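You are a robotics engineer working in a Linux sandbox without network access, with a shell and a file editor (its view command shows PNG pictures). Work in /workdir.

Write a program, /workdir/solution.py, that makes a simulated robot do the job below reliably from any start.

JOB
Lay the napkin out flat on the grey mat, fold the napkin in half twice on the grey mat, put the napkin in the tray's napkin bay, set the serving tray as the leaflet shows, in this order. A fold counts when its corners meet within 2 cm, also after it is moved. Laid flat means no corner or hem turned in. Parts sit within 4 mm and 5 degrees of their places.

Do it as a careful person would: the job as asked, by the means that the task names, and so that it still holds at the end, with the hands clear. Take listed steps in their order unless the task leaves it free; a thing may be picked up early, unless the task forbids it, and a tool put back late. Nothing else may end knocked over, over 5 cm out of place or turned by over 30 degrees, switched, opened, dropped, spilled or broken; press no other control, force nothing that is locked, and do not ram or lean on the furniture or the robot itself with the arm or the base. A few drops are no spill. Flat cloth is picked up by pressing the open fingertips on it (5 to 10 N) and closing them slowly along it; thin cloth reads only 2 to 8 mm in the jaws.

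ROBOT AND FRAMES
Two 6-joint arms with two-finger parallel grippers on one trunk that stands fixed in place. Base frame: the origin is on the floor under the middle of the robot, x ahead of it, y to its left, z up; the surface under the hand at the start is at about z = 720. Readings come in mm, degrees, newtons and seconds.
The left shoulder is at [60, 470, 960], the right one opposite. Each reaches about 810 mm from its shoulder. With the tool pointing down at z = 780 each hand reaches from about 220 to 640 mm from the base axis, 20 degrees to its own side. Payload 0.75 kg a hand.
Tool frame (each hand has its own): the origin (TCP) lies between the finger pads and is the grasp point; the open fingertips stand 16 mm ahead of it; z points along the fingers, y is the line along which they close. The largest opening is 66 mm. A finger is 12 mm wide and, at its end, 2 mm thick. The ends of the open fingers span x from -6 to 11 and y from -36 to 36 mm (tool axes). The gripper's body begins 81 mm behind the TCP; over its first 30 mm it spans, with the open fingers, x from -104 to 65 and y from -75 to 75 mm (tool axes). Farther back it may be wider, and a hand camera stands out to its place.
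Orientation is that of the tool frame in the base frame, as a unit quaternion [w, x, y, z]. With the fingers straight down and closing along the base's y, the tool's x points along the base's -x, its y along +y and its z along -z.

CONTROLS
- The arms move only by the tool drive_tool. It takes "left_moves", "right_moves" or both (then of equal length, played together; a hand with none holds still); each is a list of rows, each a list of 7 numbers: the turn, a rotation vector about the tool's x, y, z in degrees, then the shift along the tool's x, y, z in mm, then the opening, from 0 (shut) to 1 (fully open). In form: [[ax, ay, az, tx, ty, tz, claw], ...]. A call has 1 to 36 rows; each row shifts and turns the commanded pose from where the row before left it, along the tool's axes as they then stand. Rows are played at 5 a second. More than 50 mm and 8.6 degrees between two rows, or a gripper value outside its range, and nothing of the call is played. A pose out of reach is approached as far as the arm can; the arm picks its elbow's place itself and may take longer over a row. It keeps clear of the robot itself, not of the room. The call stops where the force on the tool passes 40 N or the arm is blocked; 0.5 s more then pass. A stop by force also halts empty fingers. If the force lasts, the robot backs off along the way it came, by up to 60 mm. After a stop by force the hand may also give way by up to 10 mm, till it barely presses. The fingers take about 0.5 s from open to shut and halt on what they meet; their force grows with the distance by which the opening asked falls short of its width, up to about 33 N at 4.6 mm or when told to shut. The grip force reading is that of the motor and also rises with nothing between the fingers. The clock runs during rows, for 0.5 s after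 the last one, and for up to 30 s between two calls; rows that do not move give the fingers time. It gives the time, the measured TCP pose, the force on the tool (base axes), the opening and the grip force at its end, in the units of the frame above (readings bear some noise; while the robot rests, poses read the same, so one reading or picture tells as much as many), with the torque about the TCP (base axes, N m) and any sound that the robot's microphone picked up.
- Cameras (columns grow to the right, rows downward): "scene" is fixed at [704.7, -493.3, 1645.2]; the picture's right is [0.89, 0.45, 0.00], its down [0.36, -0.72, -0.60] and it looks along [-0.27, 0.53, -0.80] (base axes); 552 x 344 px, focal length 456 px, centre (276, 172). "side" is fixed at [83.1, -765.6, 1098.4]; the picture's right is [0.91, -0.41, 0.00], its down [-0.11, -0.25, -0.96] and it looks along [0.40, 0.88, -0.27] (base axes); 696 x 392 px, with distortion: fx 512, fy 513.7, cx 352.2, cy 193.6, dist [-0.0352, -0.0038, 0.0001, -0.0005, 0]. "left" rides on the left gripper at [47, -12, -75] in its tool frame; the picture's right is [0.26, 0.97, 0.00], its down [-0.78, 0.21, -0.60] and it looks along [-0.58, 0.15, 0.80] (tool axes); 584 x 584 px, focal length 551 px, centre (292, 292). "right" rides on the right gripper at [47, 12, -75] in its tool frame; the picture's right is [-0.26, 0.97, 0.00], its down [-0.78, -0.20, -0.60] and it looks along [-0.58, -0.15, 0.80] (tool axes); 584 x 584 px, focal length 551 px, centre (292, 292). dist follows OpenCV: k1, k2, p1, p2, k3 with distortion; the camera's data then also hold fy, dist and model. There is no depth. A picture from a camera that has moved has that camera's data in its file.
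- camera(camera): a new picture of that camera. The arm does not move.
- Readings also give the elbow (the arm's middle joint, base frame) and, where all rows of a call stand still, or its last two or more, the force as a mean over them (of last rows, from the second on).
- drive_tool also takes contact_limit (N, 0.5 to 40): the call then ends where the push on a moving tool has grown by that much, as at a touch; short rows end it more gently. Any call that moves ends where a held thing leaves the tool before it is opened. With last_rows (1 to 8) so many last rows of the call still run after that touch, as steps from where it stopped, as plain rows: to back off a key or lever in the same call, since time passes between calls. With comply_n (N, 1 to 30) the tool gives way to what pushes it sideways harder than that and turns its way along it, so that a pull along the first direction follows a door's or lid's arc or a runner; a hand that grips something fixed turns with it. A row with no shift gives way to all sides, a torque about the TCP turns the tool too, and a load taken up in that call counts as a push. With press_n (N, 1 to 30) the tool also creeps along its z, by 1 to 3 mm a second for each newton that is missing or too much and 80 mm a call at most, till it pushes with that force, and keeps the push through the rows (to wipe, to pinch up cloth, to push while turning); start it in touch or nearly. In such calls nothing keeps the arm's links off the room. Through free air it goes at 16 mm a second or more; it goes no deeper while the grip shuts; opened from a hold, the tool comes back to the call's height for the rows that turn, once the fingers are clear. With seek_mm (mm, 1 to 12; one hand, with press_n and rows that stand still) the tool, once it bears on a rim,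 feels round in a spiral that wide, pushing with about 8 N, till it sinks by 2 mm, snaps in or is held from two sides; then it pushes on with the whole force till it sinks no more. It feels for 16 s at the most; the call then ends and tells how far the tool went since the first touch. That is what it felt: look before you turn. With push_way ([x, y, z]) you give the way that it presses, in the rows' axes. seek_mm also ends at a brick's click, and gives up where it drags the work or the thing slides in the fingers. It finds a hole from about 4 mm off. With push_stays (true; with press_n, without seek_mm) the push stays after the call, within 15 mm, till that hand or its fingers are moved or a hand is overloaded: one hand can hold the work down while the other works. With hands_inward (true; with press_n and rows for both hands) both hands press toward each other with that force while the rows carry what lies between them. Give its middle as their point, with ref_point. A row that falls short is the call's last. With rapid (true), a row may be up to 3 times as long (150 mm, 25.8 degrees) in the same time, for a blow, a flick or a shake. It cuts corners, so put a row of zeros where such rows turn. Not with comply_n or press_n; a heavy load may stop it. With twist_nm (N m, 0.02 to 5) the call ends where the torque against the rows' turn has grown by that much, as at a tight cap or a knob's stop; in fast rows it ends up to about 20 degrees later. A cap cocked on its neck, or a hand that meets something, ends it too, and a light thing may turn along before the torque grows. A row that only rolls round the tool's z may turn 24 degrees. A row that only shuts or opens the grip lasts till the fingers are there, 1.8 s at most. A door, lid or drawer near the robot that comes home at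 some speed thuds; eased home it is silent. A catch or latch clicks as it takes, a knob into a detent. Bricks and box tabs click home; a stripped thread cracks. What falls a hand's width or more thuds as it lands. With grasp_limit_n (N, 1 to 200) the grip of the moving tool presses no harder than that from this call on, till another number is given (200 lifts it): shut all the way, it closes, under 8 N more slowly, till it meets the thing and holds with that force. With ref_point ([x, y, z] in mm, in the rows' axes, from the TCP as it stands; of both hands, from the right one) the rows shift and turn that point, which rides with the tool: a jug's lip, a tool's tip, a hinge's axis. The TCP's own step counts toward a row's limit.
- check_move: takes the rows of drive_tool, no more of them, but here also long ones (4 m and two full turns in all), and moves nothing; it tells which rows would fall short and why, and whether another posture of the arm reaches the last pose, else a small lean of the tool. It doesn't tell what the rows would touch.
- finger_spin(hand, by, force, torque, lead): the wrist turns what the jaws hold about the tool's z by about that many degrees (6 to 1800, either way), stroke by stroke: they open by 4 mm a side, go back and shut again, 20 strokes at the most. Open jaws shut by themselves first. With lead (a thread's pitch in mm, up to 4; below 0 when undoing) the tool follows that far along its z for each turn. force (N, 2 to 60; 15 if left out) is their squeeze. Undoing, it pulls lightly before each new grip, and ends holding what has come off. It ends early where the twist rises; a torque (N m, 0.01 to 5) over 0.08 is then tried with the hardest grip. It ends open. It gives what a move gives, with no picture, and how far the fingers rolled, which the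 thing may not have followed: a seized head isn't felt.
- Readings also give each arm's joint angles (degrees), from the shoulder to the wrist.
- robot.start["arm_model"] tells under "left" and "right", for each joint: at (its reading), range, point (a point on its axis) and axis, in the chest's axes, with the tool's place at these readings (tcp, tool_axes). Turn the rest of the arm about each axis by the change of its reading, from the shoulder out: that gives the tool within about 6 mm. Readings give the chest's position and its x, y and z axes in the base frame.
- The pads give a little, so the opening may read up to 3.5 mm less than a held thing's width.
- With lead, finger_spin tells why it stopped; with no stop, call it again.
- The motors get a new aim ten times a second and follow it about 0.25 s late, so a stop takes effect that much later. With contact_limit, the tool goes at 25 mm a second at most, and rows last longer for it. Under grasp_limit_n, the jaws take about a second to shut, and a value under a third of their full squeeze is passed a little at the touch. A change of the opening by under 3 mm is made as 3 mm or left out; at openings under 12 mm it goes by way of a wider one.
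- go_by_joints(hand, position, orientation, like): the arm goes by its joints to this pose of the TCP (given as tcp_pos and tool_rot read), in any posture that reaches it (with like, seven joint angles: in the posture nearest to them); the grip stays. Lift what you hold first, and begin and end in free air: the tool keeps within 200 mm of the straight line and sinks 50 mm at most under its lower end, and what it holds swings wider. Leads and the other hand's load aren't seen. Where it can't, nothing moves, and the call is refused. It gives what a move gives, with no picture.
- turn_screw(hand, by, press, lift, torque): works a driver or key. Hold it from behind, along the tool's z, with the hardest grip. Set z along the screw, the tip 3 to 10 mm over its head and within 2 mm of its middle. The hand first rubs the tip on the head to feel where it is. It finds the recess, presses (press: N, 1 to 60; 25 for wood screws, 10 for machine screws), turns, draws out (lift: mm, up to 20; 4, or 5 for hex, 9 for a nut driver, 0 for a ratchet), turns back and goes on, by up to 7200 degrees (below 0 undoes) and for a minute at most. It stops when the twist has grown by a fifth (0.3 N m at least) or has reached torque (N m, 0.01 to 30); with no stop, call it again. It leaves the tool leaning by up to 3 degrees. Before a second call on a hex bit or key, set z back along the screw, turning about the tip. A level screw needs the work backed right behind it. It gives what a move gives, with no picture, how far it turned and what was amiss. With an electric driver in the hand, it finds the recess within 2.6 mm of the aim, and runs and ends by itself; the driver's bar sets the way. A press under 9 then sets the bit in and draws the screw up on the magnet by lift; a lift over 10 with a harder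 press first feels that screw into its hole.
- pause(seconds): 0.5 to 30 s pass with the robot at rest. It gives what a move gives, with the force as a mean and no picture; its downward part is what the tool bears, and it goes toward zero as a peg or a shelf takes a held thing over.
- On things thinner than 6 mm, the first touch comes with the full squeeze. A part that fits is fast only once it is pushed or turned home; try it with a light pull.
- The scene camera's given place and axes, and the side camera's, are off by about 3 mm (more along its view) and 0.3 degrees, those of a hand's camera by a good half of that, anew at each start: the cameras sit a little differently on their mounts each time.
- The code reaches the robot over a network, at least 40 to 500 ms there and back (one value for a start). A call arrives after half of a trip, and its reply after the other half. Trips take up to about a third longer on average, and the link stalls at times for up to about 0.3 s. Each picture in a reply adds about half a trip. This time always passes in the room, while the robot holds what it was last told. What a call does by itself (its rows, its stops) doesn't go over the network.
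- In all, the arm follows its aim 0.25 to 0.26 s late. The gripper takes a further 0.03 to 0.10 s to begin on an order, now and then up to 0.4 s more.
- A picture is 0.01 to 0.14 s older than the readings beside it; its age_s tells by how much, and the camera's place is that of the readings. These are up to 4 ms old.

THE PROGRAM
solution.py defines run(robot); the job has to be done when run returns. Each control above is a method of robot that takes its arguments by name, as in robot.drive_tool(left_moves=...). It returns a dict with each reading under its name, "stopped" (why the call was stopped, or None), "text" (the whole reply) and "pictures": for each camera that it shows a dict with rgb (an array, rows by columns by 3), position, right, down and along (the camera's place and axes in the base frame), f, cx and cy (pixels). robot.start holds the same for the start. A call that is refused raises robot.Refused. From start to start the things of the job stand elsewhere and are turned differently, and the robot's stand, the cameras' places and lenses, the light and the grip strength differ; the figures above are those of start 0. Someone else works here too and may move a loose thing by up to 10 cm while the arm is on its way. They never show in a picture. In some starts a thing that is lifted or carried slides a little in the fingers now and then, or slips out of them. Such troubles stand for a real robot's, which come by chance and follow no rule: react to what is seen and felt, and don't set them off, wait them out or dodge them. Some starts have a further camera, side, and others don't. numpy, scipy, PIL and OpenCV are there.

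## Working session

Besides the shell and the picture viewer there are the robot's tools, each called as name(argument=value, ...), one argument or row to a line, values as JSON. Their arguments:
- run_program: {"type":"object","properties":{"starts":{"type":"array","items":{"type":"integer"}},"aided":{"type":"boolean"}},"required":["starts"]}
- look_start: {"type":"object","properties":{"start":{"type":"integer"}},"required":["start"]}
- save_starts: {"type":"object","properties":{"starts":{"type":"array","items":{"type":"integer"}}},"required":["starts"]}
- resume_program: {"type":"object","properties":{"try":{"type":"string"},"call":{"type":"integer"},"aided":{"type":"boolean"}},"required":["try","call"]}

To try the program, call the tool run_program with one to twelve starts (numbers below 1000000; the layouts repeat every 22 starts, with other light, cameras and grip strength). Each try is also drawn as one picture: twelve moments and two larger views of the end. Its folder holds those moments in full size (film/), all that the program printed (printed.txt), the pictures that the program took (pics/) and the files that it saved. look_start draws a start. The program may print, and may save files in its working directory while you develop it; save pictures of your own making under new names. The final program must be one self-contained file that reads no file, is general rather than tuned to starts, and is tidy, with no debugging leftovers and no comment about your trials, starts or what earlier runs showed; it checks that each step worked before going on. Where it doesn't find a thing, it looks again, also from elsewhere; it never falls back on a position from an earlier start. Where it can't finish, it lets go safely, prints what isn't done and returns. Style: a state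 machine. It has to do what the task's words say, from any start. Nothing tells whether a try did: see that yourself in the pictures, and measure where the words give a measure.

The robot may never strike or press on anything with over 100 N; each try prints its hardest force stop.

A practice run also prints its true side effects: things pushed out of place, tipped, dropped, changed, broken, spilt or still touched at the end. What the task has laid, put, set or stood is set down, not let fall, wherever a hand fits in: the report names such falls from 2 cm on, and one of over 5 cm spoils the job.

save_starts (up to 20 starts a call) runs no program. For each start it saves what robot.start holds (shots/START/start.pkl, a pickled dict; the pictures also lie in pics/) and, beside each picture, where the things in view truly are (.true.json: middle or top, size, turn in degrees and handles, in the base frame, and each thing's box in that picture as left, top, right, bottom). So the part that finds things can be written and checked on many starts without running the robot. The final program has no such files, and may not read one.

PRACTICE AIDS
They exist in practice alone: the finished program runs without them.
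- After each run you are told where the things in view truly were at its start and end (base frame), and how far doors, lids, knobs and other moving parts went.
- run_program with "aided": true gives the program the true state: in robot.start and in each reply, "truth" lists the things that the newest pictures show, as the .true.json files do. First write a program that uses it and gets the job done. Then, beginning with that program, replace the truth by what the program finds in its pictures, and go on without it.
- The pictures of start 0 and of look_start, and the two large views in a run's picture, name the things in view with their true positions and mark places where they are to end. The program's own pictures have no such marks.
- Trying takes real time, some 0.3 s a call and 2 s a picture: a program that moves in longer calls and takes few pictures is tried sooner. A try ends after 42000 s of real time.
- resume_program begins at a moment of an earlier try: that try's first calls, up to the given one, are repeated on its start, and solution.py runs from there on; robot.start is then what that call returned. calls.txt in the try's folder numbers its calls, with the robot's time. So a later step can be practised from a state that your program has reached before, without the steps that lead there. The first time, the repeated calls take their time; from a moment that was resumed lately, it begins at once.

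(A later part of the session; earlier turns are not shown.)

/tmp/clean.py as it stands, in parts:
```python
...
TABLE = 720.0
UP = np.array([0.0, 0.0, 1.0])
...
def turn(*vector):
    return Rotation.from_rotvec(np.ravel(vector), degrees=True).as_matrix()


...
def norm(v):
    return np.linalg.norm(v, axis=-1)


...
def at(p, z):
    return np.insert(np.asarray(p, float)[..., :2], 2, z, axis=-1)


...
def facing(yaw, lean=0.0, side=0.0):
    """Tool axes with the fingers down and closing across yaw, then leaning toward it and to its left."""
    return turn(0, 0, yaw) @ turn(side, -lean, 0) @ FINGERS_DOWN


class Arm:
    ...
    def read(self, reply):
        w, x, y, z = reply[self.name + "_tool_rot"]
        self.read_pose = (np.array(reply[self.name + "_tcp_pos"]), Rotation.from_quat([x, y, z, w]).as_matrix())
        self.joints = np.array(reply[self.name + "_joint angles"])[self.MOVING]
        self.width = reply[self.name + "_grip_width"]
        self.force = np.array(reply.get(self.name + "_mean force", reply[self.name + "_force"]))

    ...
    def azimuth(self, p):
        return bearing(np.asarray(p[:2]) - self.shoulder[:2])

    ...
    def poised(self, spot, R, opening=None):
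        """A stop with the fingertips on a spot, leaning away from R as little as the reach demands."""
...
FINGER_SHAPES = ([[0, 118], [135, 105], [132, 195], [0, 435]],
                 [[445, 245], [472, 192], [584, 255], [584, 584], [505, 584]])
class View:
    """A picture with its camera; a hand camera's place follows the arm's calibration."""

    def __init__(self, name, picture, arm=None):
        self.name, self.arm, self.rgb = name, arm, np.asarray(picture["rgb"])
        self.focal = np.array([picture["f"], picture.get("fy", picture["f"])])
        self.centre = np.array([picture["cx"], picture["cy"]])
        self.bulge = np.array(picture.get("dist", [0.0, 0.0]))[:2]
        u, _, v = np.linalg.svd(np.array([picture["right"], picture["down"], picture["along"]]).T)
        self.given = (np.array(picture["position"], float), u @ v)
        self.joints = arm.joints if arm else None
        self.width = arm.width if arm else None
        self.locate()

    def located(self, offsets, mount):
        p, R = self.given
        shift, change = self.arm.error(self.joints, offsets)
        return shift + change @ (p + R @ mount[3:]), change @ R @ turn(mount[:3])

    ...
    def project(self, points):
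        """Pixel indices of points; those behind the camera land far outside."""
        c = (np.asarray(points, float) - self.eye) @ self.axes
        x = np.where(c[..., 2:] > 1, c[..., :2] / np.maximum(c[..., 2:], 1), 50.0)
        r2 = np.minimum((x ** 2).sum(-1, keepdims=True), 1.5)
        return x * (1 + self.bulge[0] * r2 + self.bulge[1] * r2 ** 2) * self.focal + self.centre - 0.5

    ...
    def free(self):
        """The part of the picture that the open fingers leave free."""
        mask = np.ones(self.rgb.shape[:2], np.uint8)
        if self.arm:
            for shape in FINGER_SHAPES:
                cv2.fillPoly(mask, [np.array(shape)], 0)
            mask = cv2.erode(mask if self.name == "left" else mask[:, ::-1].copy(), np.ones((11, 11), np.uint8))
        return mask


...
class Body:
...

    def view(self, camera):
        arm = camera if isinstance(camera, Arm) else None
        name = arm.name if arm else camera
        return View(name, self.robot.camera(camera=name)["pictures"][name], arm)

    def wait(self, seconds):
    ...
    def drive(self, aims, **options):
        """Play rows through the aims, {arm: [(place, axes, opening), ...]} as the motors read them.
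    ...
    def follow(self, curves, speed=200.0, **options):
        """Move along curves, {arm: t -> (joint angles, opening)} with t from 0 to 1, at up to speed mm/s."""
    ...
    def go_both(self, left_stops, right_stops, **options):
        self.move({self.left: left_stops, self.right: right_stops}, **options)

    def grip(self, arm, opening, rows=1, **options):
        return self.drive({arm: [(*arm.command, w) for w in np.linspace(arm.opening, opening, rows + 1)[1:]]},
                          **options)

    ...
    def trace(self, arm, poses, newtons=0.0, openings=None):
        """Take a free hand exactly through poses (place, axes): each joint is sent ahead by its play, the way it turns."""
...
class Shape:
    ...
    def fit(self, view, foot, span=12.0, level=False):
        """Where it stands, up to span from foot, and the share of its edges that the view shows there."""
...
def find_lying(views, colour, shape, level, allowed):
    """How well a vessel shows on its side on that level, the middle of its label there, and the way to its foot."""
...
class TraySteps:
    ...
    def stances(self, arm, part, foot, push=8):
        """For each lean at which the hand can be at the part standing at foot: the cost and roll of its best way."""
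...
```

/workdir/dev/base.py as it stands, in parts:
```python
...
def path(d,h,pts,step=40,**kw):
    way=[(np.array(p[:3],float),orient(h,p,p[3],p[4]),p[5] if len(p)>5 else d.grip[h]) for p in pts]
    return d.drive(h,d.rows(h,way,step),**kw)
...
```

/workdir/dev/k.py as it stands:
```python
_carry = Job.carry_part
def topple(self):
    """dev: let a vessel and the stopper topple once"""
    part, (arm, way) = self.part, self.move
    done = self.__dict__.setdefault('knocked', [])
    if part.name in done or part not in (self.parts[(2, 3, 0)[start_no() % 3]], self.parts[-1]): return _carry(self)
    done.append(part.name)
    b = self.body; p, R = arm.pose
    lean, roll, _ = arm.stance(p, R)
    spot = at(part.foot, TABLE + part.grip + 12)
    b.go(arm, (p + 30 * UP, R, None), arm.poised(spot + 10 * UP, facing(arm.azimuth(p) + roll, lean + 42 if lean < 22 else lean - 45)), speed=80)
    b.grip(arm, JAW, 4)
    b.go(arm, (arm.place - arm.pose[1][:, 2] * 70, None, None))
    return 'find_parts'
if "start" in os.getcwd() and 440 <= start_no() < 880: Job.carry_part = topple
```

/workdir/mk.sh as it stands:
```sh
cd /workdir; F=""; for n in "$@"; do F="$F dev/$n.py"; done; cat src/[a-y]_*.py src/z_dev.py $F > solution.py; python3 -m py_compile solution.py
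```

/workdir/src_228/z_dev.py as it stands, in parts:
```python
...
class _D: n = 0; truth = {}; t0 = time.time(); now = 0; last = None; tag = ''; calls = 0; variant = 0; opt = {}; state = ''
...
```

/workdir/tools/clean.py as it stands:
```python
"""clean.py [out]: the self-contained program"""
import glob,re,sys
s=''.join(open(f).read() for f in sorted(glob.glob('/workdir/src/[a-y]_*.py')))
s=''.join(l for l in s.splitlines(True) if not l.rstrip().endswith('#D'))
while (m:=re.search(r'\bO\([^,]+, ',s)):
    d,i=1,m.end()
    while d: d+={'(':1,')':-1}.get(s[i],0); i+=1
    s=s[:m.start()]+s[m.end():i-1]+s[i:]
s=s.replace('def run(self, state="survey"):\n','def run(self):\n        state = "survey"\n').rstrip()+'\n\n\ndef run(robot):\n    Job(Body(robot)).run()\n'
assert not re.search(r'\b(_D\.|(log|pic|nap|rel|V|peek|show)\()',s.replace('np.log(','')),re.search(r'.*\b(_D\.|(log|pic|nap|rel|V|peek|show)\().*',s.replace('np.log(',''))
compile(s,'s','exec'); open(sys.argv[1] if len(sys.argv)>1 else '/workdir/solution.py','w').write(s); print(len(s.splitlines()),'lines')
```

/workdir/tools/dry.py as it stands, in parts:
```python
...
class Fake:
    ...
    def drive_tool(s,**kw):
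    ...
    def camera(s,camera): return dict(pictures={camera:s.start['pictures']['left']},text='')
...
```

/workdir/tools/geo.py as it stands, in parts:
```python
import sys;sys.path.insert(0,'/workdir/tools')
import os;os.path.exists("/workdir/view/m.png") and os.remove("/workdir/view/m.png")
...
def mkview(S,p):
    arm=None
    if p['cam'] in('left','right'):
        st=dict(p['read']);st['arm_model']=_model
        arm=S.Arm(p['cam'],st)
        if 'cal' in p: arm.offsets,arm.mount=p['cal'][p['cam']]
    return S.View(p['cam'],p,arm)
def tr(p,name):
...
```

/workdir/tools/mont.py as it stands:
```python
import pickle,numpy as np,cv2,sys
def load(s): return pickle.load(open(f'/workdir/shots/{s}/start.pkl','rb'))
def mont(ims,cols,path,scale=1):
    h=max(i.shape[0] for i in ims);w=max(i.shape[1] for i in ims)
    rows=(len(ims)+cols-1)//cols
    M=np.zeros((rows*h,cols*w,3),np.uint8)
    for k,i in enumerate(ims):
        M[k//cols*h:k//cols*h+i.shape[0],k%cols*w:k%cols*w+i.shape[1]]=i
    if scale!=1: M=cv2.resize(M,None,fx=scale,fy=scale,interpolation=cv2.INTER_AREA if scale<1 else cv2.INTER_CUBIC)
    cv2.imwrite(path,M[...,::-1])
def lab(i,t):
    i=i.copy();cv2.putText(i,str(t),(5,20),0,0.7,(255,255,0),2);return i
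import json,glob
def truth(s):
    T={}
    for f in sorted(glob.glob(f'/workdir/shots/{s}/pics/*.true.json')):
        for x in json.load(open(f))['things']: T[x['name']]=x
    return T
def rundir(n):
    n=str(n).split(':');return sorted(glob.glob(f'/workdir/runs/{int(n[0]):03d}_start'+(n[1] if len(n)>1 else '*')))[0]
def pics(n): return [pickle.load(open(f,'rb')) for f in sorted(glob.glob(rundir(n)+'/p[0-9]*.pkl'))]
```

```bash
cd /workdir; grep -n "view(" src/z_dev.py dev/main.py dev/k.py dev/x.py | cut -c1-200; grep -n "View(\|\.arm\b\|\.bulge\|view\.name\|view\.width\|\.focal" src/[a-h]_*.py | cut -c1-170; grep -n "\*\*options\|speed=" src/a_core.py | cut -c1-150; awk 'length>140 && !/#D$/ {print FILENAME": "FNR": "$0}' src/[a-h]_*.py
```

```text
src/z_dev.py:38:    _D.tag = tag; v = b.view(cam); _D.tag = ''; return v
src/a_core.py:348:        self.name, self.arm, self.rgb = name, arm, np.asarray(picture["rgb"])
src/a_core.py:349:        self.focal = np.array([picture["f"], picture.get("fy", picture["f"])])
src/a_core.py:351:        self.bulge = np.array(picture.get("dist", [0.0, 0.0]))[:2]
src/a_core.py:360:        shift, change = self.arm.error(self.joints, offsets)
src/a_core.py:364:        self.eye, self.axes = self.located(self.arm.offsets, self.arm.mount) if self.arm else self.given
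src/a_core.py:371:        return x * (1 + self.bulge[0] * r2 + self.bulge[1] * r2 ** 2) * self.focal + self.centre - 0.5
src/a_core.py:374:        x = seen = (np.asarray(pixels, float) + 0.5 - self.centre) / self.focal
src/a_core.py:377:            x = seen / (1 + self.bulge[0] * r2 + self.bulge[1] * r2 ** 2)
src/a_core.py:390:        if self.arm:
src/a_core.py:421:        return View(name, self.robot.camera(camera=name)["pictures"][name], arm)
src/b_calib.py:29:                                   cv2.RANSAC, 0.999, 1.2 / a.focal[0])
src/b_calib.py:53:        eyes, axes = map(np.array, zip(*[view.located(*x[view.arm]) for view in views]))
src/b_calib.py:57:        return views[0].focal[0] * (across * b).sum(1) / np.hypot(norm(across), norm(np.cross(base, b)))
src/b_calib.py:69:    owner = np.array([arms.index(view.arm) for view in views])
src/d_cloth_sight.py:24:    per_mm = view.focal[0] / distance
src/e_part_sight.py:40:        blur = max(1.0, 0.55 * step * view.focal[0] / norm(middle + self.height * UP - view.eye))
426:    def drive(self, aims, **options):
434:            reply = self.take(self.robot.drive_tool(**moves, **options))
442:    def follow(self, curves, speed=200.0, **options):
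472:                return self.drive(aims, **options)
490:    def move(self, stops, **options):
493:            stopped = self.follow({arm: self.route(arm, *way) for arm, way in stops.items()}, **options)
504:    def go(self, arm, *stops, **options):
505:        self.move({arm: stops}, **options)
507:    def go_both(self, left_stops, right_stops, **options):
508:        self.move({self.left: left_stops, self.right: right_stops}, **options)
510:    def grip(self, arm, opening, rows=1, **options):
512:                          **options)
567:        self.go(arm, (over + 50 * UP, R, wide), (over + 20 * UP, R, wide), speed=160)
590:        self.go(arm, (p + 26 * UP, R, opening), speed=110)
633:        self.go(arm, (p + 75 * UP, R, opening), speed=180)
652:        self.go(arm, (p - way * 10 + 70 * UP, R, gape), speed=180)
694:        self.go(arm, (spot - way * 0.4 + 12 * UP - R[:, 2] * TIP, R, None), speed=80)
702:        self.go(arm, (arm.place + back + 20 * UP, None, None), (arm.place + back + 90 * UP, None, JAW), speed=140)
src/a_core.py: 664:             self.trace(arm, [(arm.place - way * run + 2 * UP, R) for run in np.interp(range(8), (0, 1, 7), (2, 3, back))], openings=openings)
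src/e_part_sight.py: 30:         shown = [cv2.pointPolygonTest(hulls[k - 1], pixel, True) < 2 for k, curve in enumerate(curves) for pixel in view.project(foot + curve)]
src/e_part_sight.py: 64:         fits = [self.fit(view, foot, 6 + 0.18 * self.height, level=True) for view in sorted(views, key=lambda view: norm(view.eye - foot))[:2]]
src/f_cloth.py: 435:         body.go_both([left.poised(at(spot, TABLE + 105), R), left.poised(at(spot, raised[2]), R), left.poised(raised, facing(yaw - 180, 35))],
src/g_parts.py: 140:                 score, middle, _ = max((find_lying(views, part.colour, part.shape, level, allowed) for level in levels), key=lambda option: option[0])
src/g_parts.py: 175:             ramps = [end[2] + over - 0.6 * np.maximum(norm((feet - end)[:, :2]) - 55, 0) for end, over in ((part.foot, 28), (goal, part.depth + 32))]
src/g_parts.py: 215:         spots.sort(key=lambda spot: max(norm(spot - setter.shoulder), 560) + max(norm(spot - self.right.shoulder), 600) + 0.15 * norm(spot - foot))
src/g_parts.py: 252:         score, middle, way = find_lying([view], part.colour, part.shape, part.foot[2], lambda points, _: norm((points - part.foot)[..., :2]) < 40)
src/g_parts.py: 275:                     ends = [(100, spot + lying, turn(0, 0, yaw) @ turn(R[:, 1] * pitch) @ R) for yaw in range(-180, 180, 30) for pitch in (70, -70)]
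src/g_parts.py: 443:         ways = [(cost + 0.4 * abs(lean), facing(arm.azimuth(foot) + roll, lean)) for lean, (cost, roll) in self.stances(arm, part, foot, 28).items()]
```

```bash
cd /workdir; sed -n 30,42p src/z_dev.py; python3 - <<'E'
import pickle,glob
from collections import Counter
c=Counter()
for f in glob.glob('/workdir/shots/*/start.pkl'):
    s=pickle.load(open(f,'rb'))
    for n in('left','right'):
        p=s['pictures'][n]; c[(n,'dist' in p,p['rgb'].shape,round(p['f']/20)*20)]+=1
print(c)
E
sed -n 660,666p src/a_core.py; sed -n 26,32p src/e_part_sight.py; sed -n 60,67p src/e_part_sight.py; sed -n 134,143p src/g_parts.py; sed -n 172,177p src/g_parts.py;  sed -n 249,254p src/g_parts.py; sed -n 270,280p src/g_parts.py; sed -n 440,446p src/g_parts.py; grep -n "\.width" src/b_calib.py src/d_cloth_sight.py src/e_part_sight.py
```

```text
    with open('log.txt', 'a') as f: print(f'[{_D.calls}]', *a, file=f)
def dev_body(robot):
    if 'arm_model' not in robot.start: robot.start['arm_model'] = pickle.load(open('/workdir/shots/0/start.pkl', 'rb'))['arm_model']
    _D.body = Body(_Spy(robot)); return _D.body
def show(arm, tag=''):
    p = arm.place; lean, yaw, side = arm.stance(*arm.pose); yaw += arm.azimuth(p)
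    log(tag, arm.name, p, f'lean {lean:.1f} side {side:.1f} yaw {yaw:.1f} w {arm.width}', 'F', arm.force)
def pic(b, cam, tag=''):
    _D.tag = tag; v = b.view(cam); _D.tag = ''; return v
def corners(): return np.array(_D.truth['napkin']['own_corners'], float)
def gaps():
    c = corners(); return [int(norm(c[i] - c[j])) for i, j in ((0, 1), (1, 2), (2, 3), (3, 0), (0, 2), (1, 3))]
def nap(tag='', look=True):
Counter({('left', False, (584, 584, 3), 560): 40, ('right', False, (584, 584, 3), 560): 40})
            self.trace(arm, [(at(p + way * depth, min(arm.place[2] + 0.5, p[2] + 2)), R)])
        pic(self, arm, 'scoop'); log('   toe', arm.place - p)  #D
        if back:
            openings = [gape, gape, 46, 38, 30, 22, 14, 0]
            self.trace(arm, [(arm.place - way * run + 2 * UP, R) for run in np.interp(range(8), (0, 1, 7), (2, 3, back))], openings=openings)
        else:
            self.grip(arm, 0, 4)
            hull = rings[[*hull, hull[0]]]
            run = np.concatenate([[0], np.cumsum(norm(np.diff(hull, axis=0)))])
            curves.append(np.column_stack([np.interp(np.linspace(0, run[-1], 90), run, column) for column in hull.T]))
            hulls.append(view.project(foot + hull).astype(np.float32))
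        shown = [cv2.pointPolygonTest(hulls[k - 1], pixel, True) < 2 for k, curve in enumerate(curves) for pixel in view.project(foot + curve)]
        curves += [self.circle(*rim) for rim in self.rims if foot[2] + rim[1] < view.eye[2] - 15]
        curves += [self.circle(*band, front - 70, front + 70)[::2] for band in self.bands]
    def agree(self, views, foot):
        """Where the nearest views that have all of it in sight put it on the table, and how much of it they show."""
        bounds = foot + np.concatenate([self.circle(radius + 4, height) for radius, height in self.profile])
        views = [view for view in views if sample(view.free(), view.project(bounds), 0).mean() > 0.9]
        fits = [self.fit(view, foot, 6 + 0.18 * self.height, level=True) for view in sorted(views, key=lambda view: norm(view.eye - foot))[:2]]
        feet, shares = zip(*fits or [(foot, 0)])
        return np.mean(feet, 0), np.mean(shares) - 0.03 * norm(feet[0] - feet[-1]) - 0.1 * (len(fits) < 2)

            found = [(*part.shape.agree(views, foot), score) for level in levels
                     for score, foot in find_standing(views, part.colour, part.shape, level, allowed) if score > 0.3]
            foot, share, _ = max(found, key=lambda option: option[1] + option[2], default=(None, 0, 0))
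            log('   found', part.name, [f'{f[1]:.2f}/{f[2]:.2f}' for f in found], off(part, foot))  #D
            part.foot, part.lies = foot if share > 0.6 else None, False
            if part.foot is None and not part.is_cap:
                score, middle, _ = max((find_lying(views, part.colour, part.shape, level, allowed) for level in levels), key=lambda option: option[0])
                log('   lying', round(score, 2), middle)  #D
                if score > 0.5:
                    part.foot, part.lies = middle - part.shape.radius * UP, True
        hand, base = hand_points(part.width), Shape.circle(part.shape.radius, 0)[::4]
        for rise in (36, 46, 64, 86, 112, 135):
            feet = np.array([part.foot + (goal - part.foot) * share for share in shares])
            ramps = [end[2] + over - 0.6 * np.maximum(norm((feet - end)[:, :2]) - 55, 0) for end, over in ((part.foot, 28), (goal, part.depth + 32))]
            feet[:, 2] = np.maximum(TABLE + rise, np.maximum(*ramps))
            way = [(foot, facing(arm.azimuth(foot) + rolls[0] + (rolls[1] - rolls[0]) * share, lean)) for foot, share in zip(feet, shares)]
        view = self.body.view(arm)
        if part.is_cap:
            return stopper_pose(view, part.foot)
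        score, middle, way = find_lying([view], part.colour, part.shape, part.foot[2], lambda points, _: norm((points - part.foot)[..., :2]) < 40)
        log('   toppled', round(score, 2), middle, round(bearing(way)), _D.truth.get(part.name))  #D
        if score < 0.45:
        spots = sorted(self.free_spots(self.part), key=lambda spot: norm(spot[:2] - [430, 240 * arm.side]))[:18:3]
        standing, lying = (17 if self.part.is_cap else 30) * UP, self.part.shape.radius * UP
        for cost, R in (grasp for grasp in grasps if fits(middle, grasp[1])):
            for spot in spots:
                if on_head:
                    ends = [(100, spot + lying, turn(0, 0, yaw) @ turn(R[:, 1] * pitch) @ R) for yaw in range(-180, 180, 30) for pitch in (70, -70)]
                else:
                    ends = [(0.1 * abs(yaw), spot + standing, turn(0, 0, yaw) @ upward @ R) for yaw in range(-180, 180, 30)]
                    ends += [(100, spot + lying, turn(0, 0, arm.azimuth(spot) + off - along) @ R) for off in (25, 70, -60)]
                yield from ((cost + more, arm, R, goal, last) for more, goal, last in ends if fits(goal, last))

        foot, share = part.shape.fit(self.look_closely(arm, part.foot + part.height * UP), part.foot, 16)
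        part.pressed = True
        top = foot + part.height * UP
        ways = [(cost + 0.4 * abs(lean), facing(arm.azimuth(foot) + roll, lean)) for lean, (cost, roll) in self.stances(arm, part, foot, 28).items()]
        ways = [(cost, top - R[:, 2] * (TIP - 2), R) for cost, R in ways if arm.reaches(top - R[:, 2] * TIP + 40 * UP, R)]
        if share < 0.65 or not ways:
            part.seated = False
```

```bash
cd /workdir; python3 tools/clean.py /tmp/before.py; python3 - <<'E'
import sys;sys.path.insert(0,'/workdir/tools'); from ed import *
sub(A,'''    """A picture with its camera; a hand camera's place follows the arm's calibration."""

    def __init__(self, name, picture, arm=None):
        self.name, self.arm, self.rgb = name, arm, np.asarray(picture["rgb"])
''','''    """A picture with its hand's camera, whose place follows the arm's calibration."""

    def __init__(self, arm, picture):
        self.arm, self.joints, self.rgb = arm, arm.joints, np.asarray(picture["rgb"])
''')
sub(A,'''        self.joints = arm.joints if arm else None
        self.width = arm.width if arm else None
''','')
sub(A,'self.located(self.arm.offsets, self.arm.mount) if self.arm else self.given','self.located(self.arm.offsets, self.arm.mount)')
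sub(A,'''        if self.arm:
            for shape in FINGER_SHAPES:
                cv2.fillPoly(mask, [np.array(shape)], 0)
            mask = cv2.erode(mask if self.name == "left" else mask[:, ::-1].copy(), np.ones((11, 11), np.uint8))
        return mask
''','''        for shape in FINGER_SHAPES:
            cv2.fillPoly(mask, [np.array(shape)], 0)
        return cv2.erode(mask if self.arm.name == "left" else mask[:, ::-1].copy(), np.ones((11, 11), np.uint8))
''')
sub(A,'''    def view(self, camera):
        arm = camera if isinstance(camera, Arm) else None
        name = arm.name if arm else camera
        return View(name, self.robot.camera(camera=name)["pictures"][name], arm)
''','''    def view(self, arm):
        return View(arm, self.robot.camera(camera=arm.name)["pictures"][arm.name])
''')
sub(A,'def drive(self, aims, **options):','def drive(self, aims):')
sub(A,'drive_tool(**moves, **options)','drive_tool(**moves)')
sub(A,'def follow(self, curves, speed=200.0, **options):','def follow(self, curves, speed=200.0):')
sub(A,'return self.drive(aims, **options)','return self.drive(aims)')
sub(A,'''    def grip(self, arm, opening, rows=1, **options):
        return self.drive({arm: [(*arm.command, w) for w in np.linspace(arm.opening, opening, rows + 1)[1:]]},
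                          **options)
''','''    def grip(self, arm, opening, rows=1):
        return self.drive({arm: [(*arm.command, w) for w in np.linspace(arm.opening, opening, rows + 1)[1:]]})
''')
sub(A,'''            openings = [gape, gape, 46, 38, 30, 22, 14, 0]
            self.trace(arm, [(arm.place - way * run + 2 * UP, R) for run in np.interp(range(8), (0, 1, 7), (2, 3, back))], openings=openings)
''','''            runs, openings = np.interp(range(8), (0, 1, 7), (2, 3, back)), [gape, gape, 46, 38, 30, 22, 14, 0]
            self.trace(arm, [(arm.place - way * run + 2 * UP, R) for run in runs], openings=openings)
''')
sub(E,'''        shown = [cv2.pointPolygonTest(hulls[k - 1], pixel, True) < 2 for k, curve in enumerate(curves) for pixel in view.project(foot + curve)]
''','''        shown = [cv2.pointPolygonTest(hulls[k - 1], pixel, True) < 2
                 for k, curve in enumerate(curves) for pixel in view.project(foot + curve)]
''')
sub(E,'''        fits = [self.fit(view, foot, 6 + 0.18 * self.height, level=True) for view in sorted(views, key=lambda view: norm(view.eye - foot))[:2]]
''','''        views.sort(key=lambda view: norm(view.eye - foot))
        fits = [self.fit(view, foot, 6 + 0.18 * self.height, level=True) for view in views[:2]]
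''')
sub(F,'''        body.go_both([left.poised(at(spot, TABLE + 105), R), left.poised(at(spot, raised[2]), R), left.poised(raised, facing(yaw - 180, 35))],
''','''        body.go_both([left.poised(at(spot, z), R) for z in (TABLE + 105, raised[2])] + [left.poised(raised, facing(yaw - 180, 35))],
''')
sub(G,'''                score, middle, _ = max((find_lying(views, part.colour, part.shape, level, allowed) for level in levels), key=lambda option: option[0])
''','''                found = [find_lying(views, part.colour, part.shape, level, allowed) for level in levels]
                score, middle, _ = max(found, key=lambda option: option[0])
''')
sub(G,'''            ramps = [end[2] + over - 0.6 * np.maximum(norm((feet - end)[:, :2]) - 55, 0) for end, over in ((part.foot, 28), (goal, part.depth + 32))]
''','''            ramps = [end[2] + over - 0.6 * np.maximum(norm((feet - end)[:, :2]) - 55, 0)
                     for end, over in ((part.foot, 28), (goal, part.depth + 32))]
''')
sub(G,'''        spots.sort(key=lambda spot: max(norm(spot - setter.shoulder), 560) + max(norm(spot - self.right.shoulder), 600) + 0.15 * norm(spot - foot))
''','''        spots.sort(key=lambda spot: max(norm(spot - setter.shoulder), 560) + max(norm(spot - self.right.shoulder), 600)
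                   + 0.15 * norm(spot - foot))
''')
sub(G,'''        score, middle, way = find_lying([view], part.colour, part.shape, part.foot[2], lambda points, _: norm((points - part.foot)[..., :2]) < 40)
''','''        score, middle, way = find_lying([view], part.colour, part.shape, part.foot[2],
                                        lambda points, _: norm((points - part.foot)[..., :2]) < 40)
''')
sub(G,'''                    ends = [(100, spot + lying, turn(0, 0, yaw) @ turn(R[:, 1] * pitch) @ R) for yaw in range(-180, 180, 30) for pitch in (70, -70)]
''','''                    ends = [(100, spot + lying, turn(0, 0, yaw) @ turn(R[:, 1] * pitch) @ R)
                            for yaw in range(-180, 180, 30) for pitch in (70, -70)]
''')
sub(G,'''        ways = [(cost + 0.4 * abs(lean), facing(arm.azimuth(foot) + roll, lean)) for lean, (cost, roll) in self.stances(arm, part, foot, 28).items()]
''','''        ways = [(cost + 0.4 * abs(lean), facing(arm.azimuth(foot) + roll, lean))
                for lean, (cost, roll) in self.stances(arm, part, foot, 28).items()]
''')
sub(Z,"_D.tag = tag; v = b.view(cam); _D.tag = ''; return v","_D.tag = tag; v = b.robot.camera(camera=cam) if isinstance(cam, str) else b.view(cam); _D.tag = ''; return v")
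s=open('/workdir/tools/geo.py').read()
s=s.replace("    return S.View(p['cam'],p,arm)","    if arm is None: arm=types.SimpleNamespace(name=p['cam'],joints=None,offsets=None,mount=np.zeros(6),error=lambda *a:(np.zeros(3),np.eye(3)))\n    return S.View(arm,p)")
open('/workdir/tools/geo.py','w').write(s)
E
grep -n "\.name\b" src/[b-e]_*.py | cut -c1-160; grep -n "\.grip(\|\.drive(\|\.follow(" src/[a-h]_*.py | grep "=" | grep -v "#D" | cut -c1-170;  grep -n "\.view(" src/[a-h]_*.py | grep -o "view([^)]*)" | sort | uniq -c;  grep -on "[a-z_]*=[0-9a-zA-Z]*)" src/[a-h]_*.py | sed 's/.*://; s/=.*//' | sort | uniq -c; python3 tools/clean.py /tmp/after.py
```

```text
2495 lines
src/a_core.py:487:            stopped = self.follow({arm: self.route(arm, *way) for arm, way in stops.items()}, **options)
     12 view(arm)
      6 view(left)
      1 view(right)
      6 axis
      1 ddof
      2 degrees
      1 enable_precise_upscale
      1 endpoint
      1 fresh
      2 initial
      1 iterations
      8 keepdims
      1 keeper
      5 key
      2 level
      1 max_nfev
      2 minlength
      1 moved
      1 nan
      1 offsets
      1 oints
      7 opening
      2 openings
      1 order
      1 push
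      1 rcond
      1 return_index
      1 rows
      2 sag
      1 seconds
      1 spare
     46 speed
      1 straddle
      4 tries
      1 weights
      2 wide
      7 within
      1 yaw
      1 z
2496 lines
```

```bash
cd /workdir; python3 - <<'E'
import ast
t=ast.parse(open('/tmp/after.py').read())
from collections import Counter
c=Counter()
for n in ast.walk(t):
    if isinstance(n,ast.Call) and isinstance(n.func,ast.Attribute) and n.func.attr in('go','go_both','move','grip','drive','follow'):
        c[(n.func.attr,tuple(k.arg for k in n.keywords))]+=1
print(c)
# attributes read but never defined
defs=set();uses=Counter()
for n in ast.walk(t):
    if isinstance(n,(ast.FunctionDef,ast.ClassDef)): defs.add(n.name)
    if isinstance(n,ast.Name) and isinstance(n.ctx,ast.Store): defs.add(n.id)
    if isinstance(n,ast.Attribute):
        if isinstance(n.ctx,ast.Store): defs.add(n.attr)
        elif not(isinstance(n.value,ast.Name) and n.value.id in('np','cv2','ndimage')): uses[n.attr]+=1
print([u for u in uses if u not in defs])
print(Counter(n.attr for n in ast.walk(t) if isinstance(n,ast.Attribute) and isinstance(n.value,ast.Name) and n.value.id in('view','a','b','other')))
E
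sh mk.sh main; cd tools; time python3 dry.py "[3]" '{"until":"find_parts","check_strip":99,"check_square":99,"check_bay":99}' 2>&1 | cut -c1-160 | tail -12
```

```text
Counter({('go', ('speed',)): 37, ('grip', ()): 17, ('go', ()): 17, ('go_both', ('speed',)): 9, ('drive', ()): 4, ('move', ()): 3, ('move', (None,)): 2, ('go_both', ()): 1, ('follow', (None,)): 1})
['as_matrix', 'as_rotvec', 'detectAndCompute', 'T', 'astype', 'mean', 'sum', 'svd', 'items', 'reshape', 'catch_warnings', 'min', 'all', 'argmin', 'max', 'sort', 'append', 'clear', 'from_rotvec', 'from_matrix', 'get', 'start', 'pause', 'pt', 'any', 'ravel', 'argmax', 'copy', 'drive_tool', 'accumulate', 'remove', 'Refused', 'from_quat', 'lstsq', 'camera', 'clip']
Counter({'eye': 10, 'project': 9, 'shows': 8, 'free': 5, 'rgb': 4, 'foot': 4, 'focal': 3, 'arm': 2, 'axes': 2, 'own_rays': 1, 'locate': 1, 'shape': 1, 'located': 1, 'height': 1})
start 3
    hand_over_hem body low left 740 [536.6 140.7 699.5]
    pinch_hem body low left 742 [577.8 474.  689.6]
    fold_first body low left 719 [575.9 473.5 667.4]
    take_end body low left 741 [445.7 183.8 736.1]
    stow body low left 739 [487.5 365.  743.6]
    time 657
real	0m10.401s
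user	0m11.287s
sys	0m0.345s
```

```bash
cd /workdir; python3 tools/clean.py; diff /tmp/before.py solution.py | grep '^>' | cut -c1-170; grep -n "open(\|pickle\|json\|truth" solution.py | head; sed -n 1,40p solution.py; cp solution.py /workdir/var/final_229.py; rm -rf src_229; cp -r src src_229
```

```text
2496 lines
>     """A picture with its hand's camera, whose place follows the arm's calibration."""
>     def __init__(self, arm, picture):
>         self.arm, self.joints, self.rgb = arm, arm.joints, np.asarray(picture["rgb"])
>         self.eye, self.axes = self.located(self.arm.offsets, self.arm.mount)
>         for shape in FINGER_SHAPES:
>             cv2.fillPoly(mask, [np.array(shape)], 0)
>         return cv2.erode(mask if self.arm.name == "left" else mask[:, ::-1].copy(), np.ones((11, 11), np.uint8))
>     def view(self, arm):
>         return View(arm, self.robot.camera(camera=arm.name)["pictures"][arm.name])
>     def drive(self, aims):
>             reply = self.take(self.robot.drive_tool(**moves))
>     def follow(self, curves, speed=200.0):
>                 return self.drive(aims)
>     def grip(self, arm, opening, rows=1):
>         return self.drive({arm: [(*arm.command, w) for w in np.linspace(arm.opening, opening, rows + 1)[1:]]})
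>             runs, openings = np.interp(range(8), (0, 1, 7), (2, 3, back)), [gape, gape, 46, 38, 30, 22, 14, 0]
>             self.trace(arm, [(arm.place - way * run + 2 * UP, R) for run in runs], openings=openings)
>         shown = [cv2.pointPolygonTest(hulls[k - 1], pixel, True) < 2
>                  for k, curve in enumerate(curves) for pixel in view.project(foot + curve)]
>         views.sort(key=lambda view: norm(view.eye - foot))
>         fits = [self.fit(view, foot, 6 + 0.18 * self.height, level=True) for view in views[:2]]
>         body.go_both([left.poised(at(spot, z), R) for z in (TABLE + 105, raised[2])] + [left.poised(raised, facing(yaw - 180, 35))],
>                 found = [find_lying(views, part.colour, part.shape, level, allowed) for level in levels]
>                 score, middle, _ = max(found, key=lambda option: option[0])
>             ramps = [end[2] + over - 0.6 * np.maximum(norm((feet - end)[:, :2]) - 55, 0)
>                      for end, over in ((part.foot, 28), (goal, part.depth + 32))]
>         spots.sort(key=lambda spot: max(norm(spot - setter.shoulder), 560) + max(norm(spot - self.right.shoulder), 600)
>                    + 0.15 * norm(spot - foot))
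>         score, middle, way = find_lying([view], part.colour, part.shape, part.foot[2],
>                                         lambda points, _: norm((points - part.foot)[..., :2]) < 40)
>                     ends = [(100, spot + lying, turn(0, 0, yaw) @ turn(R[:, 1] * pitch) @ R)
>                             for yaw in range(-180, 180, 30) for pitch in (70, -70)]
>         ways = [(cost + 0.4 * abs(lean), facing(arm.azimuth(foot) + roll, lean))
>                 for lean, (cost, roll) in self.stances(arm, part, foot, 28).items()]
"""Lay out and fold a napkin, put it in the tray's bay and set the condiment tray.

Lengths are in mm and angles in degrees; places are in the robot's base frame.
"""
import warnings
from collections import Counter
from contextlib import suppress

import cv2
import numpy as np
from scipy import ndimage
from scipy.optimize import least_squares
from scipy.spatial.transform import Rotation

TABLE = 720.0
UP = np.array([0.0, 0.0, 1.0])


class Trouble(Exception):
    """A step did not work out."""


# ---------------------------------------------------------------- geometry

def turn(*vector):
    return Rotation.from_rotvec(np.ravel(vector), degrees=True).as_matrix()


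def turn_vector(matrix):
    return Rotation.from_matrix(matrix).as_rotvec(degrees=True)


def turn_between(a, b):
    axis = np.cross(a, b)
    return turn(unit(axis) * np.degrees(np.arctan2(norm(axis), np.dot(a, b))))


def norm(v):
    return np.linalg.norm(v, axis=-1)
```

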